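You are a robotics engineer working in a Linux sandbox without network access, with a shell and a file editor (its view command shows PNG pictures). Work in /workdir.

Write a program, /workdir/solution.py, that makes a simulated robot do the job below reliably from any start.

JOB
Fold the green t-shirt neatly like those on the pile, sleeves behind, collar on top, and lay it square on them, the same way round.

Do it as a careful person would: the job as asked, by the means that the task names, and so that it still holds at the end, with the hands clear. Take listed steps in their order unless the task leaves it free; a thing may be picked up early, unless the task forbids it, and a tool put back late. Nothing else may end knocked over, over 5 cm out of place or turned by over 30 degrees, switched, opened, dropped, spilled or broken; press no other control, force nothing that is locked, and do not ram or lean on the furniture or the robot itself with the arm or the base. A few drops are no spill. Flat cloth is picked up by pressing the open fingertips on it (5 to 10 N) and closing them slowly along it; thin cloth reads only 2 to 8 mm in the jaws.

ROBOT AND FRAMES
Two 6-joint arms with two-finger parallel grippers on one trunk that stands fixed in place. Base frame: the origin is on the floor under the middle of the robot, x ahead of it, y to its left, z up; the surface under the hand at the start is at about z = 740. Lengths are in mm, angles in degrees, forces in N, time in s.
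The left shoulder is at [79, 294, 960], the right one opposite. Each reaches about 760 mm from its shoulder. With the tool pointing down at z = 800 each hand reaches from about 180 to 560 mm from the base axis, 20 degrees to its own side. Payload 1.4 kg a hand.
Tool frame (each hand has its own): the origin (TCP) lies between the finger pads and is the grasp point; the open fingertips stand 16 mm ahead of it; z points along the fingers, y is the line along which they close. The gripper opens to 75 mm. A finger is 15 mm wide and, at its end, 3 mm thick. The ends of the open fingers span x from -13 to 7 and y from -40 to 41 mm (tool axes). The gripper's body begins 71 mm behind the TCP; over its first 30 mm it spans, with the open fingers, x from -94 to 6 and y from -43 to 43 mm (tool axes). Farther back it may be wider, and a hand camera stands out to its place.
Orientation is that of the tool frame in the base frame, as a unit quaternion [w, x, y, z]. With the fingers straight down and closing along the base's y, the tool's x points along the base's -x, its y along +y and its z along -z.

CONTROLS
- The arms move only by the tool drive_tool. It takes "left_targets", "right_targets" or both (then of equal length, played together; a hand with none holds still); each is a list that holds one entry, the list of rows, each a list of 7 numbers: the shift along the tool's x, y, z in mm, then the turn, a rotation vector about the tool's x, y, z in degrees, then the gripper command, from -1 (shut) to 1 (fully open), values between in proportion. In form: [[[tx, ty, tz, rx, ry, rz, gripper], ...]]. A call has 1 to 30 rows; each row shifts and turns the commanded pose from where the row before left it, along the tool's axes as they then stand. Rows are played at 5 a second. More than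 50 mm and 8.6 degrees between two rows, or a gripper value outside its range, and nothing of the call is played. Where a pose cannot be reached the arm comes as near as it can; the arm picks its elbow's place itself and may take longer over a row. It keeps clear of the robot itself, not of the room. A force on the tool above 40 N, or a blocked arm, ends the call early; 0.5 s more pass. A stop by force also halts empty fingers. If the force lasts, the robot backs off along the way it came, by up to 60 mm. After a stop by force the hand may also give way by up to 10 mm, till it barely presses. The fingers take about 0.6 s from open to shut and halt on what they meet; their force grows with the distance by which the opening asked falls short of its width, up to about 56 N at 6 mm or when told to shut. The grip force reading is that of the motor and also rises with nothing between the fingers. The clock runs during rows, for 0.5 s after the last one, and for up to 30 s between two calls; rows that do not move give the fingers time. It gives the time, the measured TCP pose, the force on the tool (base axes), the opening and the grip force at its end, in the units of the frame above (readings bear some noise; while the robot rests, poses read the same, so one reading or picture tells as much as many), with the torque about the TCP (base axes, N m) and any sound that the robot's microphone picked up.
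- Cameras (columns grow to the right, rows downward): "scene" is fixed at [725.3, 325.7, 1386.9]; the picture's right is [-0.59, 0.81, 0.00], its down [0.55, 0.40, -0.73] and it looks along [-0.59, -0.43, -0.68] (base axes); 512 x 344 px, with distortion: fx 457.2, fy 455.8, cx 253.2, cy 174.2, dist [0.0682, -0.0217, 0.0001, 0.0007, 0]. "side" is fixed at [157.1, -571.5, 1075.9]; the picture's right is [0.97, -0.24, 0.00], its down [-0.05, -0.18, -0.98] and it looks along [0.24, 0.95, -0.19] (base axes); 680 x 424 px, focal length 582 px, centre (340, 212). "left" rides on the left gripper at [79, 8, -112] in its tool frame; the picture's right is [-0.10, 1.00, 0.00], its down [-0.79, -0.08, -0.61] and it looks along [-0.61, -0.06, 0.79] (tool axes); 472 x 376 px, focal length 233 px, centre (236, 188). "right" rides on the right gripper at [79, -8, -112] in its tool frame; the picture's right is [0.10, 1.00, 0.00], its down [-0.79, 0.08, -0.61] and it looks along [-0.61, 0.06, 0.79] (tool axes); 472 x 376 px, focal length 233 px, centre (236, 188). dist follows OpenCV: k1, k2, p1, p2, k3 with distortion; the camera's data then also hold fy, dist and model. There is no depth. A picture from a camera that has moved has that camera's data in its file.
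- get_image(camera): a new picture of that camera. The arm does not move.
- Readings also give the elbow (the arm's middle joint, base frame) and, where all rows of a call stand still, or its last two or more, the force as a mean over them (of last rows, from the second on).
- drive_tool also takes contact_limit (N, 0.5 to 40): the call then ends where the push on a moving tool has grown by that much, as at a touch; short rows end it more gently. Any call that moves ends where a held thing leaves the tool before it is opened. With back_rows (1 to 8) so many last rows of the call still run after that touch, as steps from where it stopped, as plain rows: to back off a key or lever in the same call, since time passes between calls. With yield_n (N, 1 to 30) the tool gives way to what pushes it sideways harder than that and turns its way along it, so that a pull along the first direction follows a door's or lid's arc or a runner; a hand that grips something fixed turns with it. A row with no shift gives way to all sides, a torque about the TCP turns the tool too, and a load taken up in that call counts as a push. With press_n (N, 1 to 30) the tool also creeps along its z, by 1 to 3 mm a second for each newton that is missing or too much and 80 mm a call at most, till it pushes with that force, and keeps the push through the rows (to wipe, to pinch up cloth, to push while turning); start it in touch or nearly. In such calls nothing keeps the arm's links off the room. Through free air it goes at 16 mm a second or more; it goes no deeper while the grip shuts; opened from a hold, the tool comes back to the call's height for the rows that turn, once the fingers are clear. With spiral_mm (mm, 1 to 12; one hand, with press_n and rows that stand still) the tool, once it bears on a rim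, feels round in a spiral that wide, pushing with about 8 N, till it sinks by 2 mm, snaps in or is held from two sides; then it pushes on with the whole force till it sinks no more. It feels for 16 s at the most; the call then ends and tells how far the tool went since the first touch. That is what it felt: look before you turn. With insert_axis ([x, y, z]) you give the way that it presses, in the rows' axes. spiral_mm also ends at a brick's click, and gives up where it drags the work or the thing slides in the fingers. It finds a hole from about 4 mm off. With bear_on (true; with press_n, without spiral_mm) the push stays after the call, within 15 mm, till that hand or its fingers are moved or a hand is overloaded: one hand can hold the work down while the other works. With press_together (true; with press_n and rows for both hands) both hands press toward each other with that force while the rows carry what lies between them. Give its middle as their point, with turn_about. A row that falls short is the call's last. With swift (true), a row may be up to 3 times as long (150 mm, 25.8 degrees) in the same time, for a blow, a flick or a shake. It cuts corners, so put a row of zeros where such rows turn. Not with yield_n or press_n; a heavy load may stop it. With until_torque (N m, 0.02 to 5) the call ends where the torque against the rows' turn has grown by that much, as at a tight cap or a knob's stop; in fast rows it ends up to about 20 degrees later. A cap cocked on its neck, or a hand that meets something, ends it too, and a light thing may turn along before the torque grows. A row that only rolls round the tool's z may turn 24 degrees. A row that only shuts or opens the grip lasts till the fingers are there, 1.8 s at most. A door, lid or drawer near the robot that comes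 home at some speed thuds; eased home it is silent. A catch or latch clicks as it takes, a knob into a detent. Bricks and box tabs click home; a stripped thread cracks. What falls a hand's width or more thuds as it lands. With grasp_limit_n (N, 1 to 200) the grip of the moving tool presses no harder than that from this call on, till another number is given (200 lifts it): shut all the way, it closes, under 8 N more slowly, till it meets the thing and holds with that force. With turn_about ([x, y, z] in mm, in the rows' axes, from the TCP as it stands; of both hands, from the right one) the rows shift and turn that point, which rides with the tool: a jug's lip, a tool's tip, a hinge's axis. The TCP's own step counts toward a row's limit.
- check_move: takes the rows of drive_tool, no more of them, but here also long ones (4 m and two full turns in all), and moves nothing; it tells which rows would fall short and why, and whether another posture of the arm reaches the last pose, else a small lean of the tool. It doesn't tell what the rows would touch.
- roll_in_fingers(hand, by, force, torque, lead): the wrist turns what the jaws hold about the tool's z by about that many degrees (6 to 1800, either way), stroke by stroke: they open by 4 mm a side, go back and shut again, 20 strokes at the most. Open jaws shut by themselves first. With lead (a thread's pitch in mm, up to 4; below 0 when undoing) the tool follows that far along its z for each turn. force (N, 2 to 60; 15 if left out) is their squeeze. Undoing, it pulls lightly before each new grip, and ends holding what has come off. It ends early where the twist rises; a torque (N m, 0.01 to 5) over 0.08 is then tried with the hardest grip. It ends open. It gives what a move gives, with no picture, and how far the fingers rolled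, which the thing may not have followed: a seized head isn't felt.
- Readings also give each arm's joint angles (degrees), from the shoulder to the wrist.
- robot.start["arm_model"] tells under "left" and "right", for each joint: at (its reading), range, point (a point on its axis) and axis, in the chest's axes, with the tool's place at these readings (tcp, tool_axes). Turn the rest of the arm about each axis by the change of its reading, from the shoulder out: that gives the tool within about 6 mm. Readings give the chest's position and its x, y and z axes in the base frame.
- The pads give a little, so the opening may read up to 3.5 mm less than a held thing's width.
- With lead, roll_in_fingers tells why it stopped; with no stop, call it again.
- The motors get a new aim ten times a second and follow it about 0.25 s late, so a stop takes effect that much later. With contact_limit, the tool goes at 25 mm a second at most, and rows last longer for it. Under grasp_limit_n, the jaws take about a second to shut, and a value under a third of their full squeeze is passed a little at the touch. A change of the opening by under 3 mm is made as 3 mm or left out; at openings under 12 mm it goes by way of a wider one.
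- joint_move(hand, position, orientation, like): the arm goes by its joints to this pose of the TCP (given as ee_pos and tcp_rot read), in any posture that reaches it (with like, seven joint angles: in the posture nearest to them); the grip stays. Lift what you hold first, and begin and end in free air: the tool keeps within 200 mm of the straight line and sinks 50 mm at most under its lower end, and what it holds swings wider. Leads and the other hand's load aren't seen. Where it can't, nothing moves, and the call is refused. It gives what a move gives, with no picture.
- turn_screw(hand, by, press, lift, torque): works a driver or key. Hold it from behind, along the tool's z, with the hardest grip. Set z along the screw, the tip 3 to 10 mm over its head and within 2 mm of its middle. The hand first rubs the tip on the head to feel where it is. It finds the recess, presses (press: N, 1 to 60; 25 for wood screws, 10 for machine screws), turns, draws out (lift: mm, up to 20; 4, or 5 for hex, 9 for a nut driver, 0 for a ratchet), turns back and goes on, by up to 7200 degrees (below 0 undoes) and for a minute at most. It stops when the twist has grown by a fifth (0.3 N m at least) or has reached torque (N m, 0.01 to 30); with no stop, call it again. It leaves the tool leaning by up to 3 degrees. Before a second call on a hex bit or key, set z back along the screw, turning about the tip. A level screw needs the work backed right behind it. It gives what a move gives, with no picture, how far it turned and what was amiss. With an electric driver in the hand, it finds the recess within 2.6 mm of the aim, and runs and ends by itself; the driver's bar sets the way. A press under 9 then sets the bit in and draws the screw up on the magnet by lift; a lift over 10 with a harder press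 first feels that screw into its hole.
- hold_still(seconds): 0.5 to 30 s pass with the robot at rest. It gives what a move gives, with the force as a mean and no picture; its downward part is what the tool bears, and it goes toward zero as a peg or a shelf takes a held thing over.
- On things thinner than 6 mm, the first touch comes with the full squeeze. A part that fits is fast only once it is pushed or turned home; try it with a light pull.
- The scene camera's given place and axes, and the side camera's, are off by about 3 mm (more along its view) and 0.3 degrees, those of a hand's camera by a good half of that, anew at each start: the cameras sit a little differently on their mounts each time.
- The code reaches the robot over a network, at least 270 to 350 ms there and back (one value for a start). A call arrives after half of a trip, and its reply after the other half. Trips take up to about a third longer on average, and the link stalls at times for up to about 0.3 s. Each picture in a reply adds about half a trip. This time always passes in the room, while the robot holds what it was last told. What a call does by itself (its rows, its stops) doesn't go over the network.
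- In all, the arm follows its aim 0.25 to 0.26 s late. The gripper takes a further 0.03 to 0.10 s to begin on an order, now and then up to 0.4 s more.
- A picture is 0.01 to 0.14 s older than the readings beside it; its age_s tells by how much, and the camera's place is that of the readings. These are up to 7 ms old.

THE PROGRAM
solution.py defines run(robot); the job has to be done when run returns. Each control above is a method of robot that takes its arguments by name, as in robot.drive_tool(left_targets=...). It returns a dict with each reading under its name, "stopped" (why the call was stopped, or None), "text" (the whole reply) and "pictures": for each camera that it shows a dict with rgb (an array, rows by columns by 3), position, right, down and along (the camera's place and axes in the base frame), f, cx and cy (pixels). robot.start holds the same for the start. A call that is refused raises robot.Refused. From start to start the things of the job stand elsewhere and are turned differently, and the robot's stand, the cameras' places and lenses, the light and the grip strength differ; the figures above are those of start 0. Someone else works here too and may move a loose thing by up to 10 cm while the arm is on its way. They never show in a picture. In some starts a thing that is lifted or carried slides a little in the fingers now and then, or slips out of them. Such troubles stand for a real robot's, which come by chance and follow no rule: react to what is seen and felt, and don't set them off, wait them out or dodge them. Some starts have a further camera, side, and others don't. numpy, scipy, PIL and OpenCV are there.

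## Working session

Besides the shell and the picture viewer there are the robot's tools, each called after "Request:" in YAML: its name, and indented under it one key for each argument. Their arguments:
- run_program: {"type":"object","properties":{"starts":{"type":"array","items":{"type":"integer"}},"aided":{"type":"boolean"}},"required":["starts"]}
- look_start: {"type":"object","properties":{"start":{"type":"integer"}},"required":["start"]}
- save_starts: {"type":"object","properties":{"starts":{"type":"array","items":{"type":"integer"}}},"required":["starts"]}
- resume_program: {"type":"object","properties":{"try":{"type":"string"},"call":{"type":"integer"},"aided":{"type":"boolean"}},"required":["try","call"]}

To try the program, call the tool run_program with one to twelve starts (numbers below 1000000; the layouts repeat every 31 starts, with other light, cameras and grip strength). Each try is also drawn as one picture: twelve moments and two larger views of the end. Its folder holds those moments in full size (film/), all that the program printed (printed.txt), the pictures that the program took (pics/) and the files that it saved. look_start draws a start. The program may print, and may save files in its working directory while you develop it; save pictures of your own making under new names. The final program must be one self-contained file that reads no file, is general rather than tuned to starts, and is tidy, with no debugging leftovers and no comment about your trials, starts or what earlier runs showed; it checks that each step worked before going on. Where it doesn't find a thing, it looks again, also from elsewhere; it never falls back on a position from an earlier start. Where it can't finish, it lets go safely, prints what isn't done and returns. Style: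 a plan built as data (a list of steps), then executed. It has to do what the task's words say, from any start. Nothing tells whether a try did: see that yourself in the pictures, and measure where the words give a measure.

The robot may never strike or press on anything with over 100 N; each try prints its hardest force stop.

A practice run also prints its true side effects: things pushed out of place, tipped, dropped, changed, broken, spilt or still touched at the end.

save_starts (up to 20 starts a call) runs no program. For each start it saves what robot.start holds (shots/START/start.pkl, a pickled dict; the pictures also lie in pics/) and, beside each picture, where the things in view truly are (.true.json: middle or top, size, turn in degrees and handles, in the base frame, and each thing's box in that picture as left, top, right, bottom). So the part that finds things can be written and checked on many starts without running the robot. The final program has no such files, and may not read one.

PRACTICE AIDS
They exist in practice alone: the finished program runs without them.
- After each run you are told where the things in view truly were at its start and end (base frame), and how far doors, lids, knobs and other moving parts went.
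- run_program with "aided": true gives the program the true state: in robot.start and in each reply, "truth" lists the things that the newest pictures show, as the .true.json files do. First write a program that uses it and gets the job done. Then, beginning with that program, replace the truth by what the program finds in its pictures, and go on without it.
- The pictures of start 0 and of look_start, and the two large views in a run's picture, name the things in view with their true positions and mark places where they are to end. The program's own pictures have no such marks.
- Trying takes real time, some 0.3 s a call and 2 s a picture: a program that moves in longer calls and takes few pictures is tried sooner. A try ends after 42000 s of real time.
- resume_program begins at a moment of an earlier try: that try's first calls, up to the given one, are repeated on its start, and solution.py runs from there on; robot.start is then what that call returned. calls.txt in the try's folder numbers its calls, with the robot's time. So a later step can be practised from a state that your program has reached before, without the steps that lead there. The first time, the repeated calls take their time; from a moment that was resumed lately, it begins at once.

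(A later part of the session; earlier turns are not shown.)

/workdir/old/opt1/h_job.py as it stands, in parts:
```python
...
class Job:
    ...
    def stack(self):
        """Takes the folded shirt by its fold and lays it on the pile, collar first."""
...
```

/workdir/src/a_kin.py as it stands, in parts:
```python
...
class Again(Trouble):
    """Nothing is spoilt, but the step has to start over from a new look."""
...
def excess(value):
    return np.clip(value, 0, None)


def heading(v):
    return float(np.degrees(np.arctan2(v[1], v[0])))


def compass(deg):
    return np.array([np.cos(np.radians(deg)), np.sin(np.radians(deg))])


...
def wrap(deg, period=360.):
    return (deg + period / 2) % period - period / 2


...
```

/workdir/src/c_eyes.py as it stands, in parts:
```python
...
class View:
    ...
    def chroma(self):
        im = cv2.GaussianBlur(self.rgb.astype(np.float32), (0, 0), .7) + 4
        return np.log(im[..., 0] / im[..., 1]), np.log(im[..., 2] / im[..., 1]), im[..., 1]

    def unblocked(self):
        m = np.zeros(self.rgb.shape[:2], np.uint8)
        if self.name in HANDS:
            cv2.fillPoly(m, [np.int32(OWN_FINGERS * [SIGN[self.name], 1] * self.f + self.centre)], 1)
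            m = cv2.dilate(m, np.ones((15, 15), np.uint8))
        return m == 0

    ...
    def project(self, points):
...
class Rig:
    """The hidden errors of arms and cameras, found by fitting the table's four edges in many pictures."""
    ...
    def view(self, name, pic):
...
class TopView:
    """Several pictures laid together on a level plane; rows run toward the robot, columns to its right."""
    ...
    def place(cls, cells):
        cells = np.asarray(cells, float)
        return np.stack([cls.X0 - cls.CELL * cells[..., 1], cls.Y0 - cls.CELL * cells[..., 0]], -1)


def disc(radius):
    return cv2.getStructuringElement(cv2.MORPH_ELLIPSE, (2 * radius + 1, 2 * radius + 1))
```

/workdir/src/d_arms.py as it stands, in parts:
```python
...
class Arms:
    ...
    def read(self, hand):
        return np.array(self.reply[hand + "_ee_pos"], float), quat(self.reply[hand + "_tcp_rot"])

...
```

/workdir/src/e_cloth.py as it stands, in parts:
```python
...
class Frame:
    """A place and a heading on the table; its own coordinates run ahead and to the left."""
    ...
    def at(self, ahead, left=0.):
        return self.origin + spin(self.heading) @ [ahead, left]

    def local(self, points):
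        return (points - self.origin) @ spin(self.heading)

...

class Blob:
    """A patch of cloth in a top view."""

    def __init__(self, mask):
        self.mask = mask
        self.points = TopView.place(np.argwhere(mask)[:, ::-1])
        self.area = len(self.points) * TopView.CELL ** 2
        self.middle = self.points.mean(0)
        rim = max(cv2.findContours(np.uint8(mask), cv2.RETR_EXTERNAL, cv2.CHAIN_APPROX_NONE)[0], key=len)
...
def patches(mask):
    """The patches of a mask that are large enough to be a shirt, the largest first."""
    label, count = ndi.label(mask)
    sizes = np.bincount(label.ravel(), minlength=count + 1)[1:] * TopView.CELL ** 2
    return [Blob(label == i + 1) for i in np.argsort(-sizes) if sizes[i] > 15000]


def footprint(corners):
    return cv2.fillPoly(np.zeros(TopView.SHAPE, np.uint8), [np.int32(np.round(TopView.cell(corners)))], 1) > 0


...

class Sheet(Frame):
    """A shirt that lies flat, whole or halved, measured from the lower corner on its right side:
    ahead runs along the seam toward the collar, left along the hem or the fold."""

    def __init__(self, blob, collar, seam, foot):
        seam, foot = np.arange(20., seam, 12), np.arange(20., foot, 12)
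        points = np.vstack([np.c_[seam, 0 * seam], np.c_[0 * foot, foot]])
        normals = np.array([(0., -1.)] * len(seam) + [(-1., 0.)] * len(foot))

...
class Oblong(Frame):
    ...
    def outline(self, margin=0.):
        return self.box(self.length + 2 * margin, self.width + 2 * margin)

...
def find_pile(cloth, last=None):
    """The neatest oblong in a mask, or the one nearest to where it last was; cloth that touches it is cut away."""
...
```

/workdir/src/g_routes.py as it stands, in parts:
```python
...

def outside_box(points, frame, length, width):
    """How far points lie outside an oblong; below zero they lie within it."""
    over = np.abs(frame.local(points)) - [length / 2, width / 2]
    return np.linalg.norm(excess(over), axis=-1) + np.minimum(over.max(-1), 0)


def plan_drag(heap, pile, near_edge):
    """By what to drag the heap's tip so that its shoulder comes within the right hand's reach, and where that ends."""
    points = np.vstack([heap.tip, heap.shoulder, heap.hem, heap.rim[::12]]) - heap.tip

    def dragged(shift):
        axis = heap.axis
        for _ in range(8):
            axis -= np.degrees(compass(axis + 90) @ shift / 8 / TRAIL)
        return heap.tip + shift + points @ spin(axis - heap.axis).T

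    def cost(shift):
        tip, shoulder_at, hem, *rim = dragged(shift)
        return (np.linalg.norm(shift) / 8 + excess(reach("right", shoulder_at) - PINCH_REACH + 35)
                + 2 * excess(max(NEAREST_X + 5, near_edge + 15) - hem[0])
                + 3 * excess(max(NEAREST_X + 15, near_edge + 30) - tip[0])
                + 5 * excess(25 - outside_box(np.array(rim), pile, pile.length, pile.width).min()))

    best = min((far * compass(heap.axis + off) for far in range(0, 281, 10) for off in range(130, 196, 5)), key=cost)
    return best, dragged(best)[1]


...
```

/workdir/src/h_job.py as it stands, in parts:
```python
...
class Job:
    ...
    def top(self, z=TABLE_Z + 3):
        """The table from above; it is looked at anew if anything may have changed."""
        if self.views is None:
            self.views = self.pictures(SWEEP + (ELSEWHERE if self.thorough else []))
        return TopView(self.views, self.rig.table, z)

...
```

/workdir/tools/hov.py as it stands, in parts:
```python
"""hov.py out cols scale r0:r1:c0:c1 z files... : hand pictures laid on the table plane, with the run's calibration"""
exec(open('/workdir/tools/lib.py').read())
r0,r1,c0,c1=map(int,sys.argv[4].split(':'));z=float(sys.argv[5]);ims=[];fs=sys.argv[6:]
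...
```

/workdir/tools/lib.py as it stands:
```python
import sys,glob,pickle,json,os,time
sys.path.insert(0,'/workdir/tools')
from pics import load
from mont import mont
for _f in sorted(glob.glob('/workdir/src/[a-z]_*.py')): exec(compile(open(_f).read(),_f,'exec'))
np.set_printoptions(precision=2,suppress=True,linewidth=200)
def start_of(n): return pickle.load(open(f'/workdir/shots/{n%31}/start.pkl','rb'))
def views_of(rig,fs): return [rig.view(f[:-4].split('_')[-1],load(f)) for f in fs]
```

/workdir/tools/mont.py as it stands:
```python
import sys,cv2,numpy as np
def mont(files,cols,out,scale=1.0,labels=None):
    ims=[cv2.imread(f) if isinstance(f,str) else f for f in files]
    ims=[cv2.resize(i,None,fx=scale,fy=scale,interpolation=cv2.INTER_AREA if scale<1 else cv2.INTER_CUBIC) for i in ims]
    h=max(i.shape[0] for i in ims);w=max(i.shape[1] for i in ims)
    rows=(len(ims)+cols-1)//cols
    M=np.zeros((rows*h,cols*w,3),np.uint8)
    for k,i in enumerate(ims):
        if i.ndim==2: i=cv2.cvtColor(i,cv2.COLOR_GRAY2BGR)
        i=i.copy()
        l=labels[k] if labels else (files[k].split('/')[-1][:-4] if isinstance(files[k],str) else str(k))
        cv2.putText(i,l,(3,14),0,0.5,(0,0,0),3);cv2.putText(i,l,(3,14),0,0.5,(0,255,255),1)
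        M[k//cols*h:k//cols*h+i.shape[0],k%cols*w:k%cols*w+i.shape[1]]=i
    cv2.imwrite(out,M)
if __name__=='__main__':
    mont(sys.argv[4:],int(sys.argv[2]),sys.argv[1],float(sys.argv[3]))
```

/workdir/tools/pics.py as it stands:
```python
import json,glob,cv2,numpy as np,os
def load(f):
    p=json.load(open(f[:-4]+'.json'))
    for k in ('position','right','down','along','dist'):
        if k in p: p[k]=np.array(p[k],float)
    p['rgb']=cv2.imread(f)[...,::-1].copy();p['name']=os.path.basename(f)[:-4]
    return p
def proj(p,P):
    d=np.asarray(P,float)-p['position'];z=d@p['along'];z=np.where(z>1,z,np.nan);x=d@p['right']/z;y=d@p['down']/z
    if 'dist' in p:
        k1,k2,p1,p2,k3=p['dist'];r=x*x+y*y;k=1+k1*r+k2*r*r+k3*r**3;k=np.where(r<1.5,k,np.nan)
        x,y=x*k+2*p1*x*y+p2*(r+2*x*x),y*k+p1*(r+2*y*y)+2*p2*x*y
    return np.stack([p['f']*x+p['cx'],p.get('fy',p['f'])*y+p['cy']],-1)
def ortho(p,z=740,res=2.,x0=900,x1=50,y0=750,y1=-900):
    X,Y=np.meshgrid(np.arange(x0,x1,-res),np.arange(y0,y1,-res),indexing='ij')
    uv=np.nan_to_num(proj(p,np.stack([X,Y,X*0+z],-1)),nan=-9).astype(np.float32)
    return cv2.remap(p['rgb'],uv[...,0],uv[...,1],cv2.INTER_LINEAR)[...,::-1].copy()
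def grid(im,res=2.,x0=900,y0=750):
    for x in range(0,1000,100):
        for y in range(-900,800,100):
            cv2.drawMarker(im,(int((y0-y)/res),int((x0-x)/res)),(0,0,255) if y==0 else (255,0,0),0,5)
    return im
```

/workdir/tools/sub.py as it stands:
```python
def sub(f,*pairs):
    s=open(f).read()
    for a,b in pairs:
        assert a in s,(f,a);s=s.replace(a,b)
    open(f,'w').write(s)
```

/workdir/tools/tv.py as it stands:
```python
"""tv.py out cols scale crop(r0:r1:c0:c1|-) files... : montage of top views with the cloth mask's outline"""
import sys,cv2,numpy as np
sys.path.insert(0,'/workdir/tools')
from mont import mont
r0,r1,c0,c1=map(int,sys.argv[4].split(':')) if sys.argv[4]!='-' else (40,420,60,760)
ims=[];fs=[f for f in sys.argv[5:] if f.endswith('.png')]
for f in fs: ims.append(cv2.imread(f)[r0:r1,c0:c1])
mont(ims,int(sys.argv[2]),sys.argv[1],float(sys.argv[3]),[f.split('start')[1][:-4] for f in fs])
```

```bash
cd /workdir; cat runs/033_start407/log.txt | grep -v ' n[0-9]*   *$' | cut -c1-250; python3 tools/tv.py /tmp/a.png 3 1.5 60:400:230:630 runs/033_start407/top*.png
```

```text
resumed /workdir/runs/031_start407/step5.pkl
== fetch_pile
pile [437, -472] 10 L343 W271 neck6 fill0.97
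c153 204s r2 n6      | r [440, -470, 904] l0 e[4, 3, 6] F[4, -1, 3] g75.0
c155 206s r1 n4      | r [440, -472, 813] l0 e[4, 0, 7] F[1, 0, 2] g75.0
c156 207s r1 n1      | r [440, -472, 800] l0 e[4, 0, 7] F[2, 0, 1] g75.0
c157 208s r1 n1      | r [442, -473, 793] l1 e[5, -1, 11] F[-2, 2, 3] g75.0
c158 209s r1 n1      | r [443, -473, 790] l1 e[7, 0, 21] F[4, -2, 9] g75.0
c159 214s r7 n19      | r [457, -224, 792] l4 e[7, -24, 28] F[-6, -7, 12] g74.3
c160 215s r15 n2      | r [458, -194, 792] l4 e[9, -23, 28] F[-4, -8, 11] g74.3
c161 217s r12 n4      | r [455, -200, 853] l1 e[-2, 0, -7] F[-5, 0, -3] g75.0
c162 220s r2 n8      | r [304, -475, 1034] l10 e[2, -2, 0] F[4, -4, 4] g75.0
pile [455, -206] -8 L347 W269 neck-2 fill0.98
c179 237s r1 n5      | r [457, -202, 900] l0 e[2, 4, 7] F[-4, -1, 1] g75.0
c181 239s r1 n4      | r [459, -202, 807] l0 e[4, 4, 7] F[0, 1, 2] g75.0
c182 240s r1 n1      | r [458, -202, 795] l0 e[3, 3, 6] F[2, 0, 2] g75.0
c183 241s r6 n1      | r [460, -202, 791] l0 e[5, 4, 15] F[-2, 1, 6] g74.9
c184 242s r5 n1      | r [460, -202, 791] l1 e[5, 4, 26] F[2, 2, 11] g74.9
c185 244s r4 n7      | r [463, -201, 790] l2 e[13, -1, 25] F[4, 0, 11] g75.0
c186 245s r2 n1      | r [462, -200, 791] l4 e[23, -6, 25] F[9, 0, 10] g75.0
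c187 246s r1 n1      | r [461, -200, 790] l6 e[32, -10, 25] F[6, -2, 11] g75.0
c188 248s r1 n1      | r [460, -199, 791] l8 e[40, -14, 25] F[8, -3, 9] g75.0
c189 249s r10 n1      | r [458, -199, 791] l9 e[48, -18, 25] F[8, -5, 10] g75.0
c190 251s r13 n5      | r [453, -199, 853] l1 e[-2, -2, -8] F[-7, -2, -3] g75.0
c191 253s r2 n8      | r [305, -475, 1033] l10 e[3, -2, -1] F[2, -1, 1] g75.0
pile [454, -206] -8 L346 W270 neck0 fill0.98
c208 270s r1 n5      | r [456, -201, 900] l0 e[2, 5, 7] F[-6, -2, 1] g75.0
c210 273s r1 n4      | r [457, -202, 807] l0 e[3, 4, 7] F[1, 2, 2] g75.0
c211 274s r1 n1      | r [457, -202, 795] l0 e[3, 4, 6] F[3, 2, 1] g75.0
c212 275s r9 n1      | r [458, -202, 791] l0 e[4, 4, 14] F[1, 1, 7] g74.9
c213 276s r6 n1      | r [458, -202, 790] l0 e[4, 4, 26] F[-2, 1, 10] g74.9
c214 278s r39 n7      | r [461, -201, 790] l2 e[11, -1, 25] F[-2, -1, 11] g75.0
c215 279s r13 n1      | r [461, -200, 790] l3 e[20, -6, 25] F[9, 0, 10] g75.0
c216 280s r13 n1      | r [460, -200, 790] l5 e[28, -11, 25] F[8, -1, 10] g75.0
c217 281s r12 n1      | r [459, -199, 791] l7 e[36, -15, 25] F[7, -2, 11] g75.0
c218 282s r17 n1      | r [457, -198, 791] l9 e[43, -19, 25] F[8, -6, 10] g74.9
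c219 284s r17 n5      | r [454, -199, 853] l1 e[-1, -3, -7] F[-1, 0, -2] g75.0
CHECKPOINT 6 call 219 wall 1749
== fold_sides
c220 289s r3 n8      | r [305, -476, 1034] l10 e[3, -3, 0] F[2, -2, 3] g75.0
pile [454, -206] -8 L346 W269 neck-1 fill0.98
pile [454, -206] -8 L346 W269 neck-1 fill0.98
# A [303, 136] peak [352, 205]
c236 306s r2 n8      | r [538, 86, 858] l39 e[-2, -2, 1] F[-7, -6, 0] g68.0 | l [264, 139, 860] l9 e[0, -2, -1] F[2, -1, -1] g67.6
c238 308s r6 n3      | r [542, 90, 779] l40 e[2, 2, 10] F[2, 2, 2] g68.0 | l [265, 136, 772] l11 e[1, -5, 3] F[0, 0, 3] g67.6
c239 311s r89 n11   SLACK -1   | r [544, 94, 761] l41 e[5, 7, 16] F[-3, -2, 2] g6.0 | l [277, 145, 762] l12 e[14, 0, 9] F[-3, 2, 12] g3.9
c240 313s r49 n4      | l [263, 142, 765] l10 e[0, -2, -3] F[0, -1, -2] g67.3
c241 316s r84 n11   SLACK -1   | l [277, 146, 762] l12 e[14, 1, 11] F[1, 0, 12] g3.6
c242 318s r50 n4      | l [263, 142, 765] l10 e[-1, -3, -4] F[1, -1, -3] g67.8
c243 321s r81 n11   SLACK -1   | l [278, 147, 761] l12 e[16, 2, 12] F[-2, 3, 13] g4.1
pinched [('right', [551, 90], 10, [5, 6], 6.0), ('left', [266, 139], -50, [16, 7], 4.1)]
c244 323s r46 n6      | l [269, 156, 944] l11 e[4, -3, -6] F[0, -1, -3] g3.8 | r [549, 110, 923] l47 e[-6, 0, -26] F[-1, -1, -4] g5.9
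c245 324s r19 n1      | l [266, 156, 950] l13 e[11, -5, 0] F[5, -1, 1] g3.8 | r [553, 113, 930] l50 e[-12, 5, -19] F[1, 3, 0] g5.9
c246 325s r18 n1      | l [261, 156, 951] l14 e[17, -7, 2] F[7, -2, 1] g3.8 | r [555, 115, 940] l50 e[-21, 8, -10] F[-5, -1, 0] g5.9
# span 297
c247 330s r57 n17      | l [337, -118, 1270] l79 e[8, 5, -4] F[-2, 4, -3] g3.4 | r [580, -271, 1263] l77 e[2, 7, -11] F[3, 0, 1] g5.7
c249 333s r39 n10      | l [319, -54, 1071] l55 e[5, -1, -6] F[7, -5, 4] g3.4 | r [597, -93, 1076] l56 e[-7, 2, 0] F[-4, -1, -1] g5.7
c251 337s r59 n13      | l [286, -313, 817] l48 e[9, 0, 11] F[-5, 12, 1] g3.4 | r [567, -350, 813] l40 e[-1, 4, 6] F[2, 1, 3] g5.5
c252 339s r31 n5      | l [277, -309, 858] l46 e[0, 4, -18] F[0, 0, -3] g30.2 | r [567, -350, 869] l40 e[-1, 4, -7] F[0, 0, -3] g29.5
c253 343s r6 n10      | r [304, -470, 1030] l11 e[2, 3, -4] F[0, 1, -3] g75.0
c257 348s r2 n8      | l [434, 95, 1108] l28 e[2, -3, -4] F[8, -2, 6] g75.0 | r [380, -535, 1091] l29 e[0, -4, -3] F[2, -3, 1] g75.0
pile [465, -214] -5 L372 W307 neck-3 fill0.97
CHECKPOINT 7 call 268 wall 2426
# stack [465, -214] -5 L372 W307 neck-3 fill0.97
# home [29, 258] -15
wall 2426
```

View /tmp/a.png

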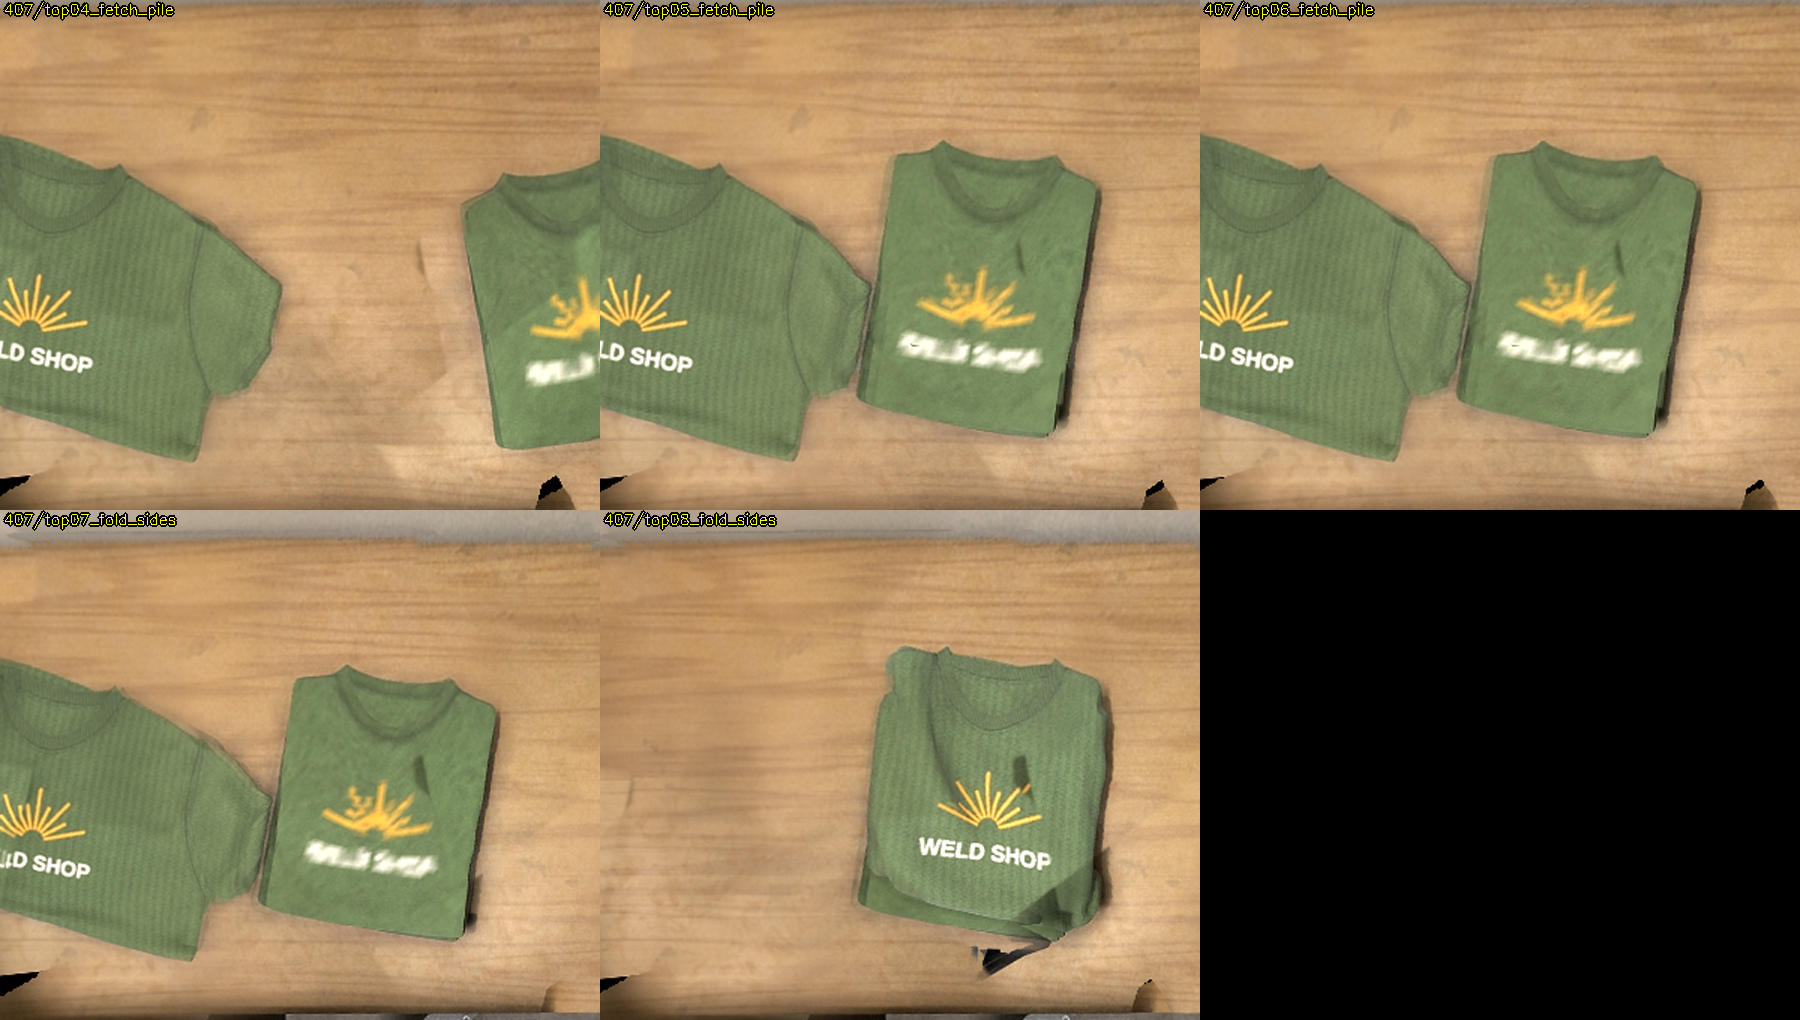

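View /workdir/runs/033_start407/film.png

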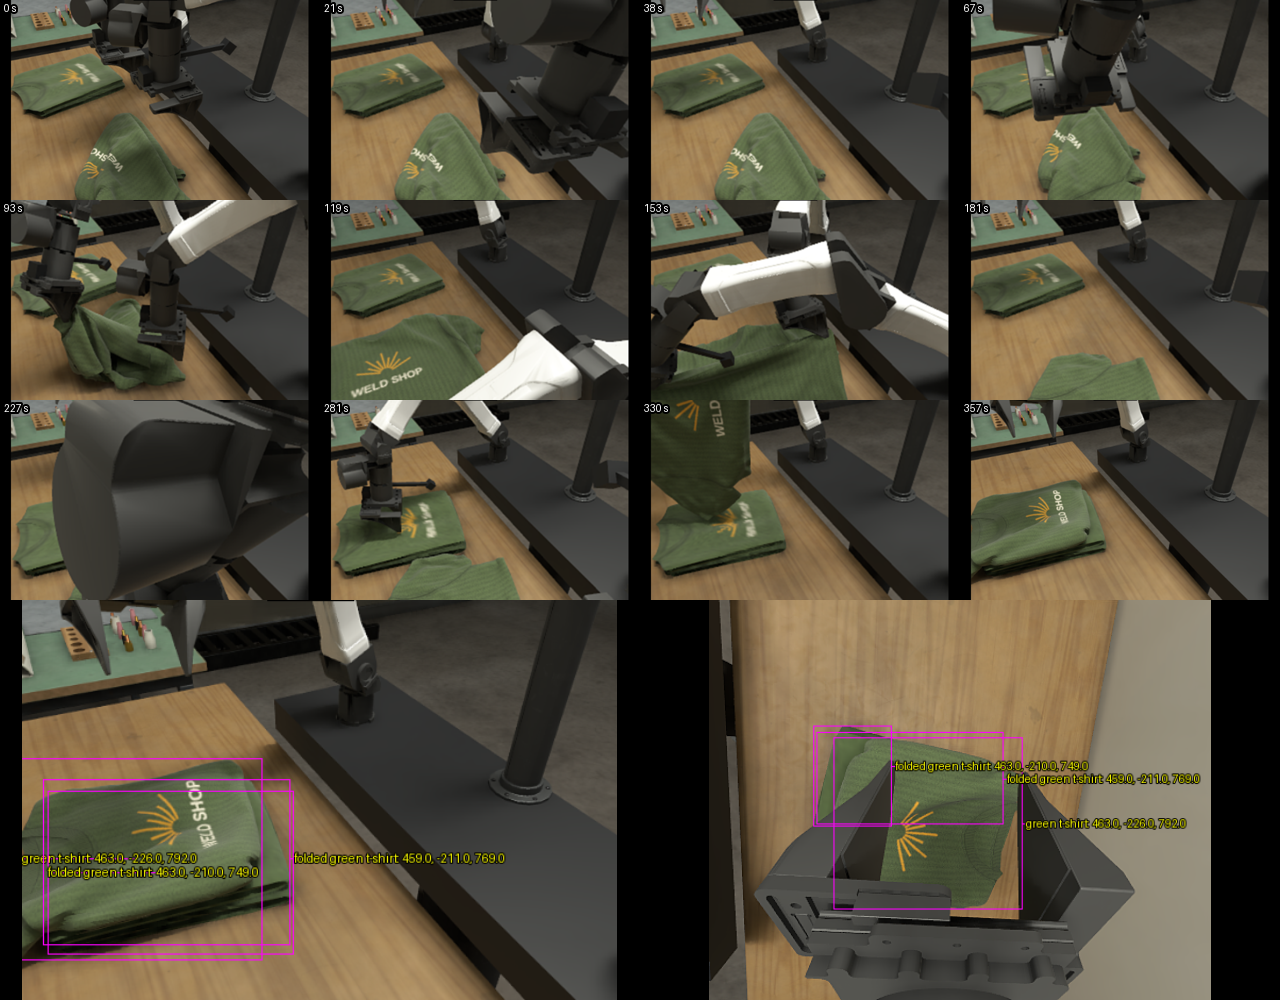

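```bash
cd /workdir
cat >> tools/lib.py <<'EOF'
def rig_of(d):
    rig=Rig.__new__(Rig);n=d.rstrip('/').split('start')[1]
    rig.__dict__.update(pickle.load(open((glob.glob(d+'/rig.pkl') or sorted(glob.glob(f'/workdir/runs/*_start{n}/rig.pkl')))[-1],'rb')));return rig
def sweep_of(npz):
    """rig and views behind a topNN file"""
    d=os.path.dirname(npz);rig=rig_of(d);calls=np.load(npz)['calls']
    looks=[int(l.split()[0]) for l in open(d+'/calls.txt') if 'get_image' in l]
    fs=[f for f in sorted(glob.glob(d+'/pics/*.png'),key=lambda f:int(os.path.basename(f).split('_')[0])) if not os.path.basename(f).startswith('000_')]
    m=dict(zip(looks[::-1],fs[::-1]));return rig,views_of(rig,[m[c] for c in calls])
EOF
cat > /tmp/p.py <<'EOF'
exec(open('/workdir/tools/lib.py').read())
ims=[];names=[]
for f in sorted(glob.glob('/workdir/runs/03[01]_start*/top*_spread.npz')):
    rig,V=sweep_of(f);top=TopView(V,rig.table);sh=max(patches(top.cloth),key=lambda b:b.area)
    sun=TopView.place(np.argwhere(top.print&sh.mask)[:,::-1]);c=np.median(sun,0)
    g=np.stack(np.meshgrid(np.arange(130,-130,-1.),np.arange(130,-130,-1.),indexing='ij'),-1)+c;G=np.float32(np.dstack([g,0*g[...,0]+744]))
    best=[]
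    for v in V:
        uv=v.project(G);ok=cv2.remap(np.uint8(v.unblocked()),uv,None,cv2.INTER_NEAREST)
        a,b,l=v.chroma();best.append((ok[20:-20,10:130].mean(),v,uv))
    best.sort(key=lambda t:-t[0])
    for s,v,uv in best[:3]:
        ims.append(cv2.remap(v.rgb,uv,None,cv2.INTER_LINEAR)[...,::-1].copy());names.append(f.split('start')[1][:3]+' %.2f'%s)
mont(ims,6,'/tmp/a.png',1,names)
EOF
python3 /tmp/p.py
```

```text
(no output)
```

View /tmp/a.png

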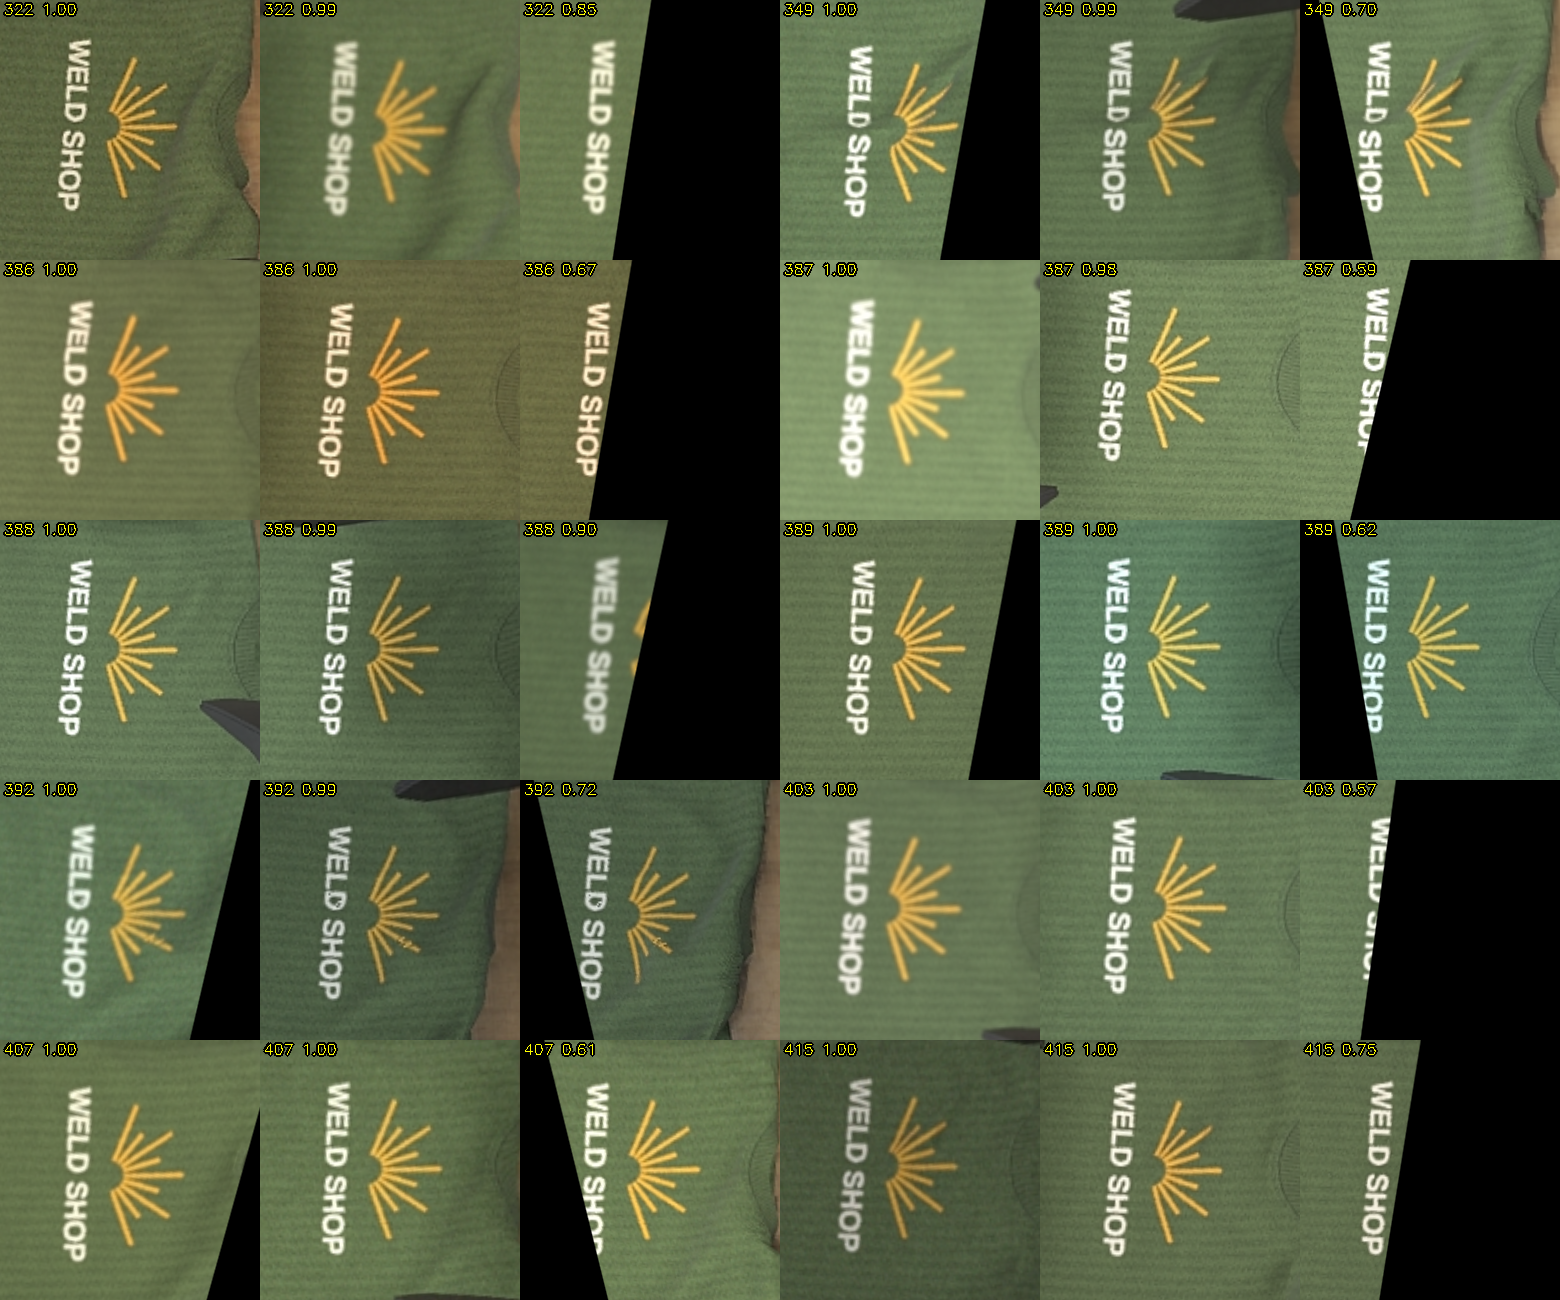

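```bash
cd /workdir && cat > /tmp/ed.py <<'EOF'
import sys; sys.path.insert(0,'/workdir/tools')
from sub import sub
sub('/workdir/src/e_cloth.py',
('class Sheet(Frame):','''class Lettering(Frame):
    """The line of white letters under the yellow sign on a shirt's chest: its middle and the heading of the collar."""

    def __init__(self, views, top, mask, z):
        sign = TopView.place(np.argwhere(top.print & mask)[:, ::-1])
        if len(sign) < 60:
            raise Again("the shirt's print does not show")
        near = np.median(sign, axis=0) + np.stack(np.mgrid[-140:140, -140:140], -1)
        found = [line for line in (self.read(v, near, z) for v in views) if line is not None]
        if not found:
            raise Again("the shirt's lettering was not made out")
        mean = np.median(found, axis=0)
        super().__init__(mean[:2], heading(mean[2:]))

    @staticmethod
    def read(view, near, z):
        """Middle and upward direction of the letters in one picture, or None if it does not show them all."""
        uv = view.project(np.float32(np.dstack([near, np.full(near.shape[:2], z)])))
        seen = cv2.remap(np.uint8(view.unblocked()), uv, None, cv2.INTER_NEAREST) > 0
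        blue = cv2.remap(np.float32(view.rgb[..., 2]), uv, None, cv2.INTER_LINEAR, borderMode=cv2.BORDER_REPLICATE) + 4
        ink, sign = near[seen & (blue > 1.45 * cv2.morphologyEx(blue, cv2.MORPH_OPEN, disc(15)))], near.mean((0, 1))
        if len(ink) < 600:
            return None
        line = max((Frame(sign - below * compass(deg), deg) for deg in range(0, 360, 6) for below in (44, 54, 64)),
                   key=lambda f: np.sum(outside_box(ink[::5], f, 24, 190) < 0))
        for _ in range(3):
            letters = ink[outside_box(ink, line, 36, 210) < 0]
            if len(letters) < 600:
                return None
            across = heading(np.linalg.eigh(np.cov(letters.T))[1][:, 0])
            ends = np.percentile(line.local(letters), [1, 99], axis=0)
            line = Frame(line.at(*ends.mean(0)), line.heading + wrap(across - line.heading, 180))
        whole = seen[outside_box(near, line, 30, 190) < 0].all() and 145 < np.ptp(ends[:, 1]) < 195
        return np.r_[line.origin, compass(line.heading)] if whole else None


class Sheet(Frame):'''),
('''class Blob:''','''def outside_box(points, frame, length, width):
    """How far points lie outside an oblong; below zero they lie within it."""
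    over = np.abs(frame.local(points)) - [length / 2, width / 2]
    return np.linalg.norm(excess(over), axis=-1) + np.minimum(over.max(-1), 0)


class Blob:'''))
s=open('/workdir/src/g_routes.py').read();a=s.index('def outside_box');b=s.index('def plan_drag');open('/workdir/src/g_routes.py','w').write(s[:a]+s[b:])
EOF
python3 /tmp/ed.py; cat > /tmp/p.py <<'EOF'
exec(open('/workdir/tools/lib.py').read())
rd=Lettering.read
def rr(v,n,z):
    r=rd(v,n,z)
    if r is not None: print('   ',v.name,r[:2].round(),round(heading(r[2:]),1),end='')
    return r
Lettering.read=staticmethod(rr)
for f in sorted(glob.glob('/workdir/runs/03[01]_start*/top*_spread.npz')+glob.glob('/workdir/runs/031_start*/top*_across.npz')):
    rig,V=sweep_of(f);top=TopView(V,rig.table);sh=max(patches(top.cloth),key=lambda b:b.area);t=time.time()
    L=Lettering(V,top,sh.mask,745);half='across' in f
    S=Sheet(sh,-18,100,300) if half else Sheet(sh,-90,380,200)
    loc=L.local(sh.rim);mid=loc[np.abs(loc[:,0]+80)<6,1];c=loc[np.abs(loc[:,1])<5,0];pk=loc[(loc[:,1]<-40)&(loc[:,1]>-100)];pk=pk[pk[:,0].argmax()]
    print('\n',f.split('start')[1][:-4],L.origin.round(),round(L.heading,1),'sheet',round(S.heading,1),'corner',L.local(S.origin).round(),'sides',round(mid.min()),round(mid.max()),'centre line',round(c.min()),round(c.max()),'peak',pk.round(),'t %.1f'%(time.time()-t))
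for f in ['/workdir/runs/033_start407/top07_fold_sides.npz','/workdir/runs/033_start407/top08_fold_sides.npz']:
    rig,V=sweep_of(f);z=779 if '07_' in f[-22:] else 797;top=TopView(V,rig.table,z);p=find_pile(top.cloth,Frame((454,-206),-8));L=Lettering(V,top,footprint(p.outline()),z)
    print('\npile',p.origin,p.heading,p.length,p.width,p.peaks,'text',L.origin,L.heading,p.local(L.origin))
EOF
python3 /tmp/p.py
```

```text
    left [528.  42.] -93.7    left [529.  44.] -93.4    right [532.  46.] -94.0
 322/top01_spread [529.  44.] -93.7 sheet -99.8 corner [-417. -204.] sides -227 202 centre line -393 156 peak [ 187. -100.] t 0.2
    left [519. -50.] -92.2    right [525. -49.] -93.1
 349/top01_spread [522. -49.] -92.7 sheet -94.9 corner [-414. -220.] sides -230 209 centre line -398 161 peak [180. -54.] t 0.2
    left [520.  45.] -94.6    right [523.  46.] -94.4
 386/top02_spread [522.  46.] -94.5 sheet -96.3 corner [-412. -221.] sides -223 207 centre line -394 229 peak [256. -68.] t 0.2
    left [530.  56.] -93.9    right [516.  54.] -94.1
 387/top01_spread [523.  55.] -94.0 sheet -98.2 corner [-406. -207.] sides -227 194 centre line -392 210 peak [261. -75.] t 0.2
    left [ 526. -160.] -94.5    right [ 523. -155.] -94.3    right [ 524. -155.] -94.4
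 388/top01_spread [ 524. -155.] -94.4 sheet -98.4 corner [-405. -214.] sides -237 178 centre line -397 188 peak [225. -99.] t 0.2
    left [517. -66.] -92.4    right [519. -61.] -92.4
 389/top03_spread [518. -63.] -92.4 sheet -93.9 corner [-403. -229.] sides -234 215 centre line -404 195 peak [237. -50.] t 0.2
    left [527. -43.] -93.5    right [526. -40.] -93.6
 392/top01_spread [526. -42.] -93.5 sheet -98.5 corner [-406. -201.] sides -230 201 centre line -388 155 peak [153. -43.] t 0.2
    left [517.   3.] -93.3    right [516.   8.] -93.4
 403/top02_spread [517.   5.] -93.4 sheet -99.1 corner [-406. -203.] sides -230 211 centre line -390 206 peak [241. -55.] t 0.2Traceback (most recent call last):
  File "/tmp/p.py", line 10, in <module>
    L=Lettering(V,top,sh.mask,745);half='across' in f
  File "/workdir/src/e_cloth.py", line 102, in __init__
    raise Again("the shirt's lettering was not made out")
Again: the shirt's lettering was not made out
```

```bash
cd /workdir && python3 - <<'EOF'
s=open('/tmp/p.py').read()
s=s.replace("    L=Lettering(V,top,sh.mask,745);half","    if '030' in f: continue\n    try: L=Lettering(V,top,sh.mask,750 if 'across' in f else 745)\n    except Again as e: print(f,e);continue\n    half")
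s=s.replace("rd=Lettering.read","exec(open('/workdir/src/e_cloth.py').read().replace('        return np.r_[line.origin','        if not whole: print(\"[\",seen[outside_box(near, line, 30, 190) < 0].mean().round(2),np.ptp(ends,axis=0).round(),\"]\",end=\"\")\\n        return np.r_[line.origin'))\nrd=Lettering.read")
open('/tmp/p.py','w').write(s)
EOF
python3 /tmp/p.py
```

```text
    left [517.   3.] -93.3[ 0.71 [ 16. 159.] ]    right [516.   8.] -93.4
 403/top02_spread [517.   5.] -93.4 sheet -99.1 corner [-406. -203.] sides -230 211 centre line -390 206 peak [241. -55.] t 0.2
[ 0.72 [34. 90.] ][ 0.8 [ 22. 110.] ][ 0.86 [ 22. 133.] ]/workdir/runs/031_start403/top03_fold_across.npz the shirt's lettering was not made out
    left [524. -37.] -91.9[ 0.87 [ 23. 165.] ]    right [530. -35.] -91.9
 407/top02_spread [527. -36.] -91.9 sheet -97.4 corner [-410. -210.] sides -234 196 centre line -390 178 peak [199. -99.] t 0.2
[ 0.96 [ 23. 169.] ][ 0.69 [23. 78.] ]/workdir/runs/031_start407/top03_fold_across.npz the shirt's lettering was not made out
    left [525.  33.] -93.8[ 1.0 [ 23. 169.] ]    right [529.  37.] -94.3
 415/top01_spread [527.  35.] -94.1 sheet -96.8 corner [-405. -212.] sides -220 184 centre line -396 194 peak [229. -51.] t 0.2
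[ 0.82 [ 27. 138.] ][ 0.82 [ 23. 123.] ][ 0.83 [ 22. 119.] ]/workdir/runs/031_start415/top02_fold_across.npz the shirt's lettering was not made outTraceback (most recent call last):
  File "/tmp/p.py", line 19, in <module>
    rig,V=sweep_of(f);z=779 if '07_' in f[-22:] else 797;top=TopView(V,rig.table,z);p=find_pile(top.cloth,Frame((454,-206),-8));L=Lettering(V,top,footprint(p.outline()),z)
                                                                                      ~~~~~~~~~^^^^^^^^^^^^^^^^^^^^^^^^^^^^^^^^
  File "<string>", line 242, in find_pile
Again: the pile is not in sight
```

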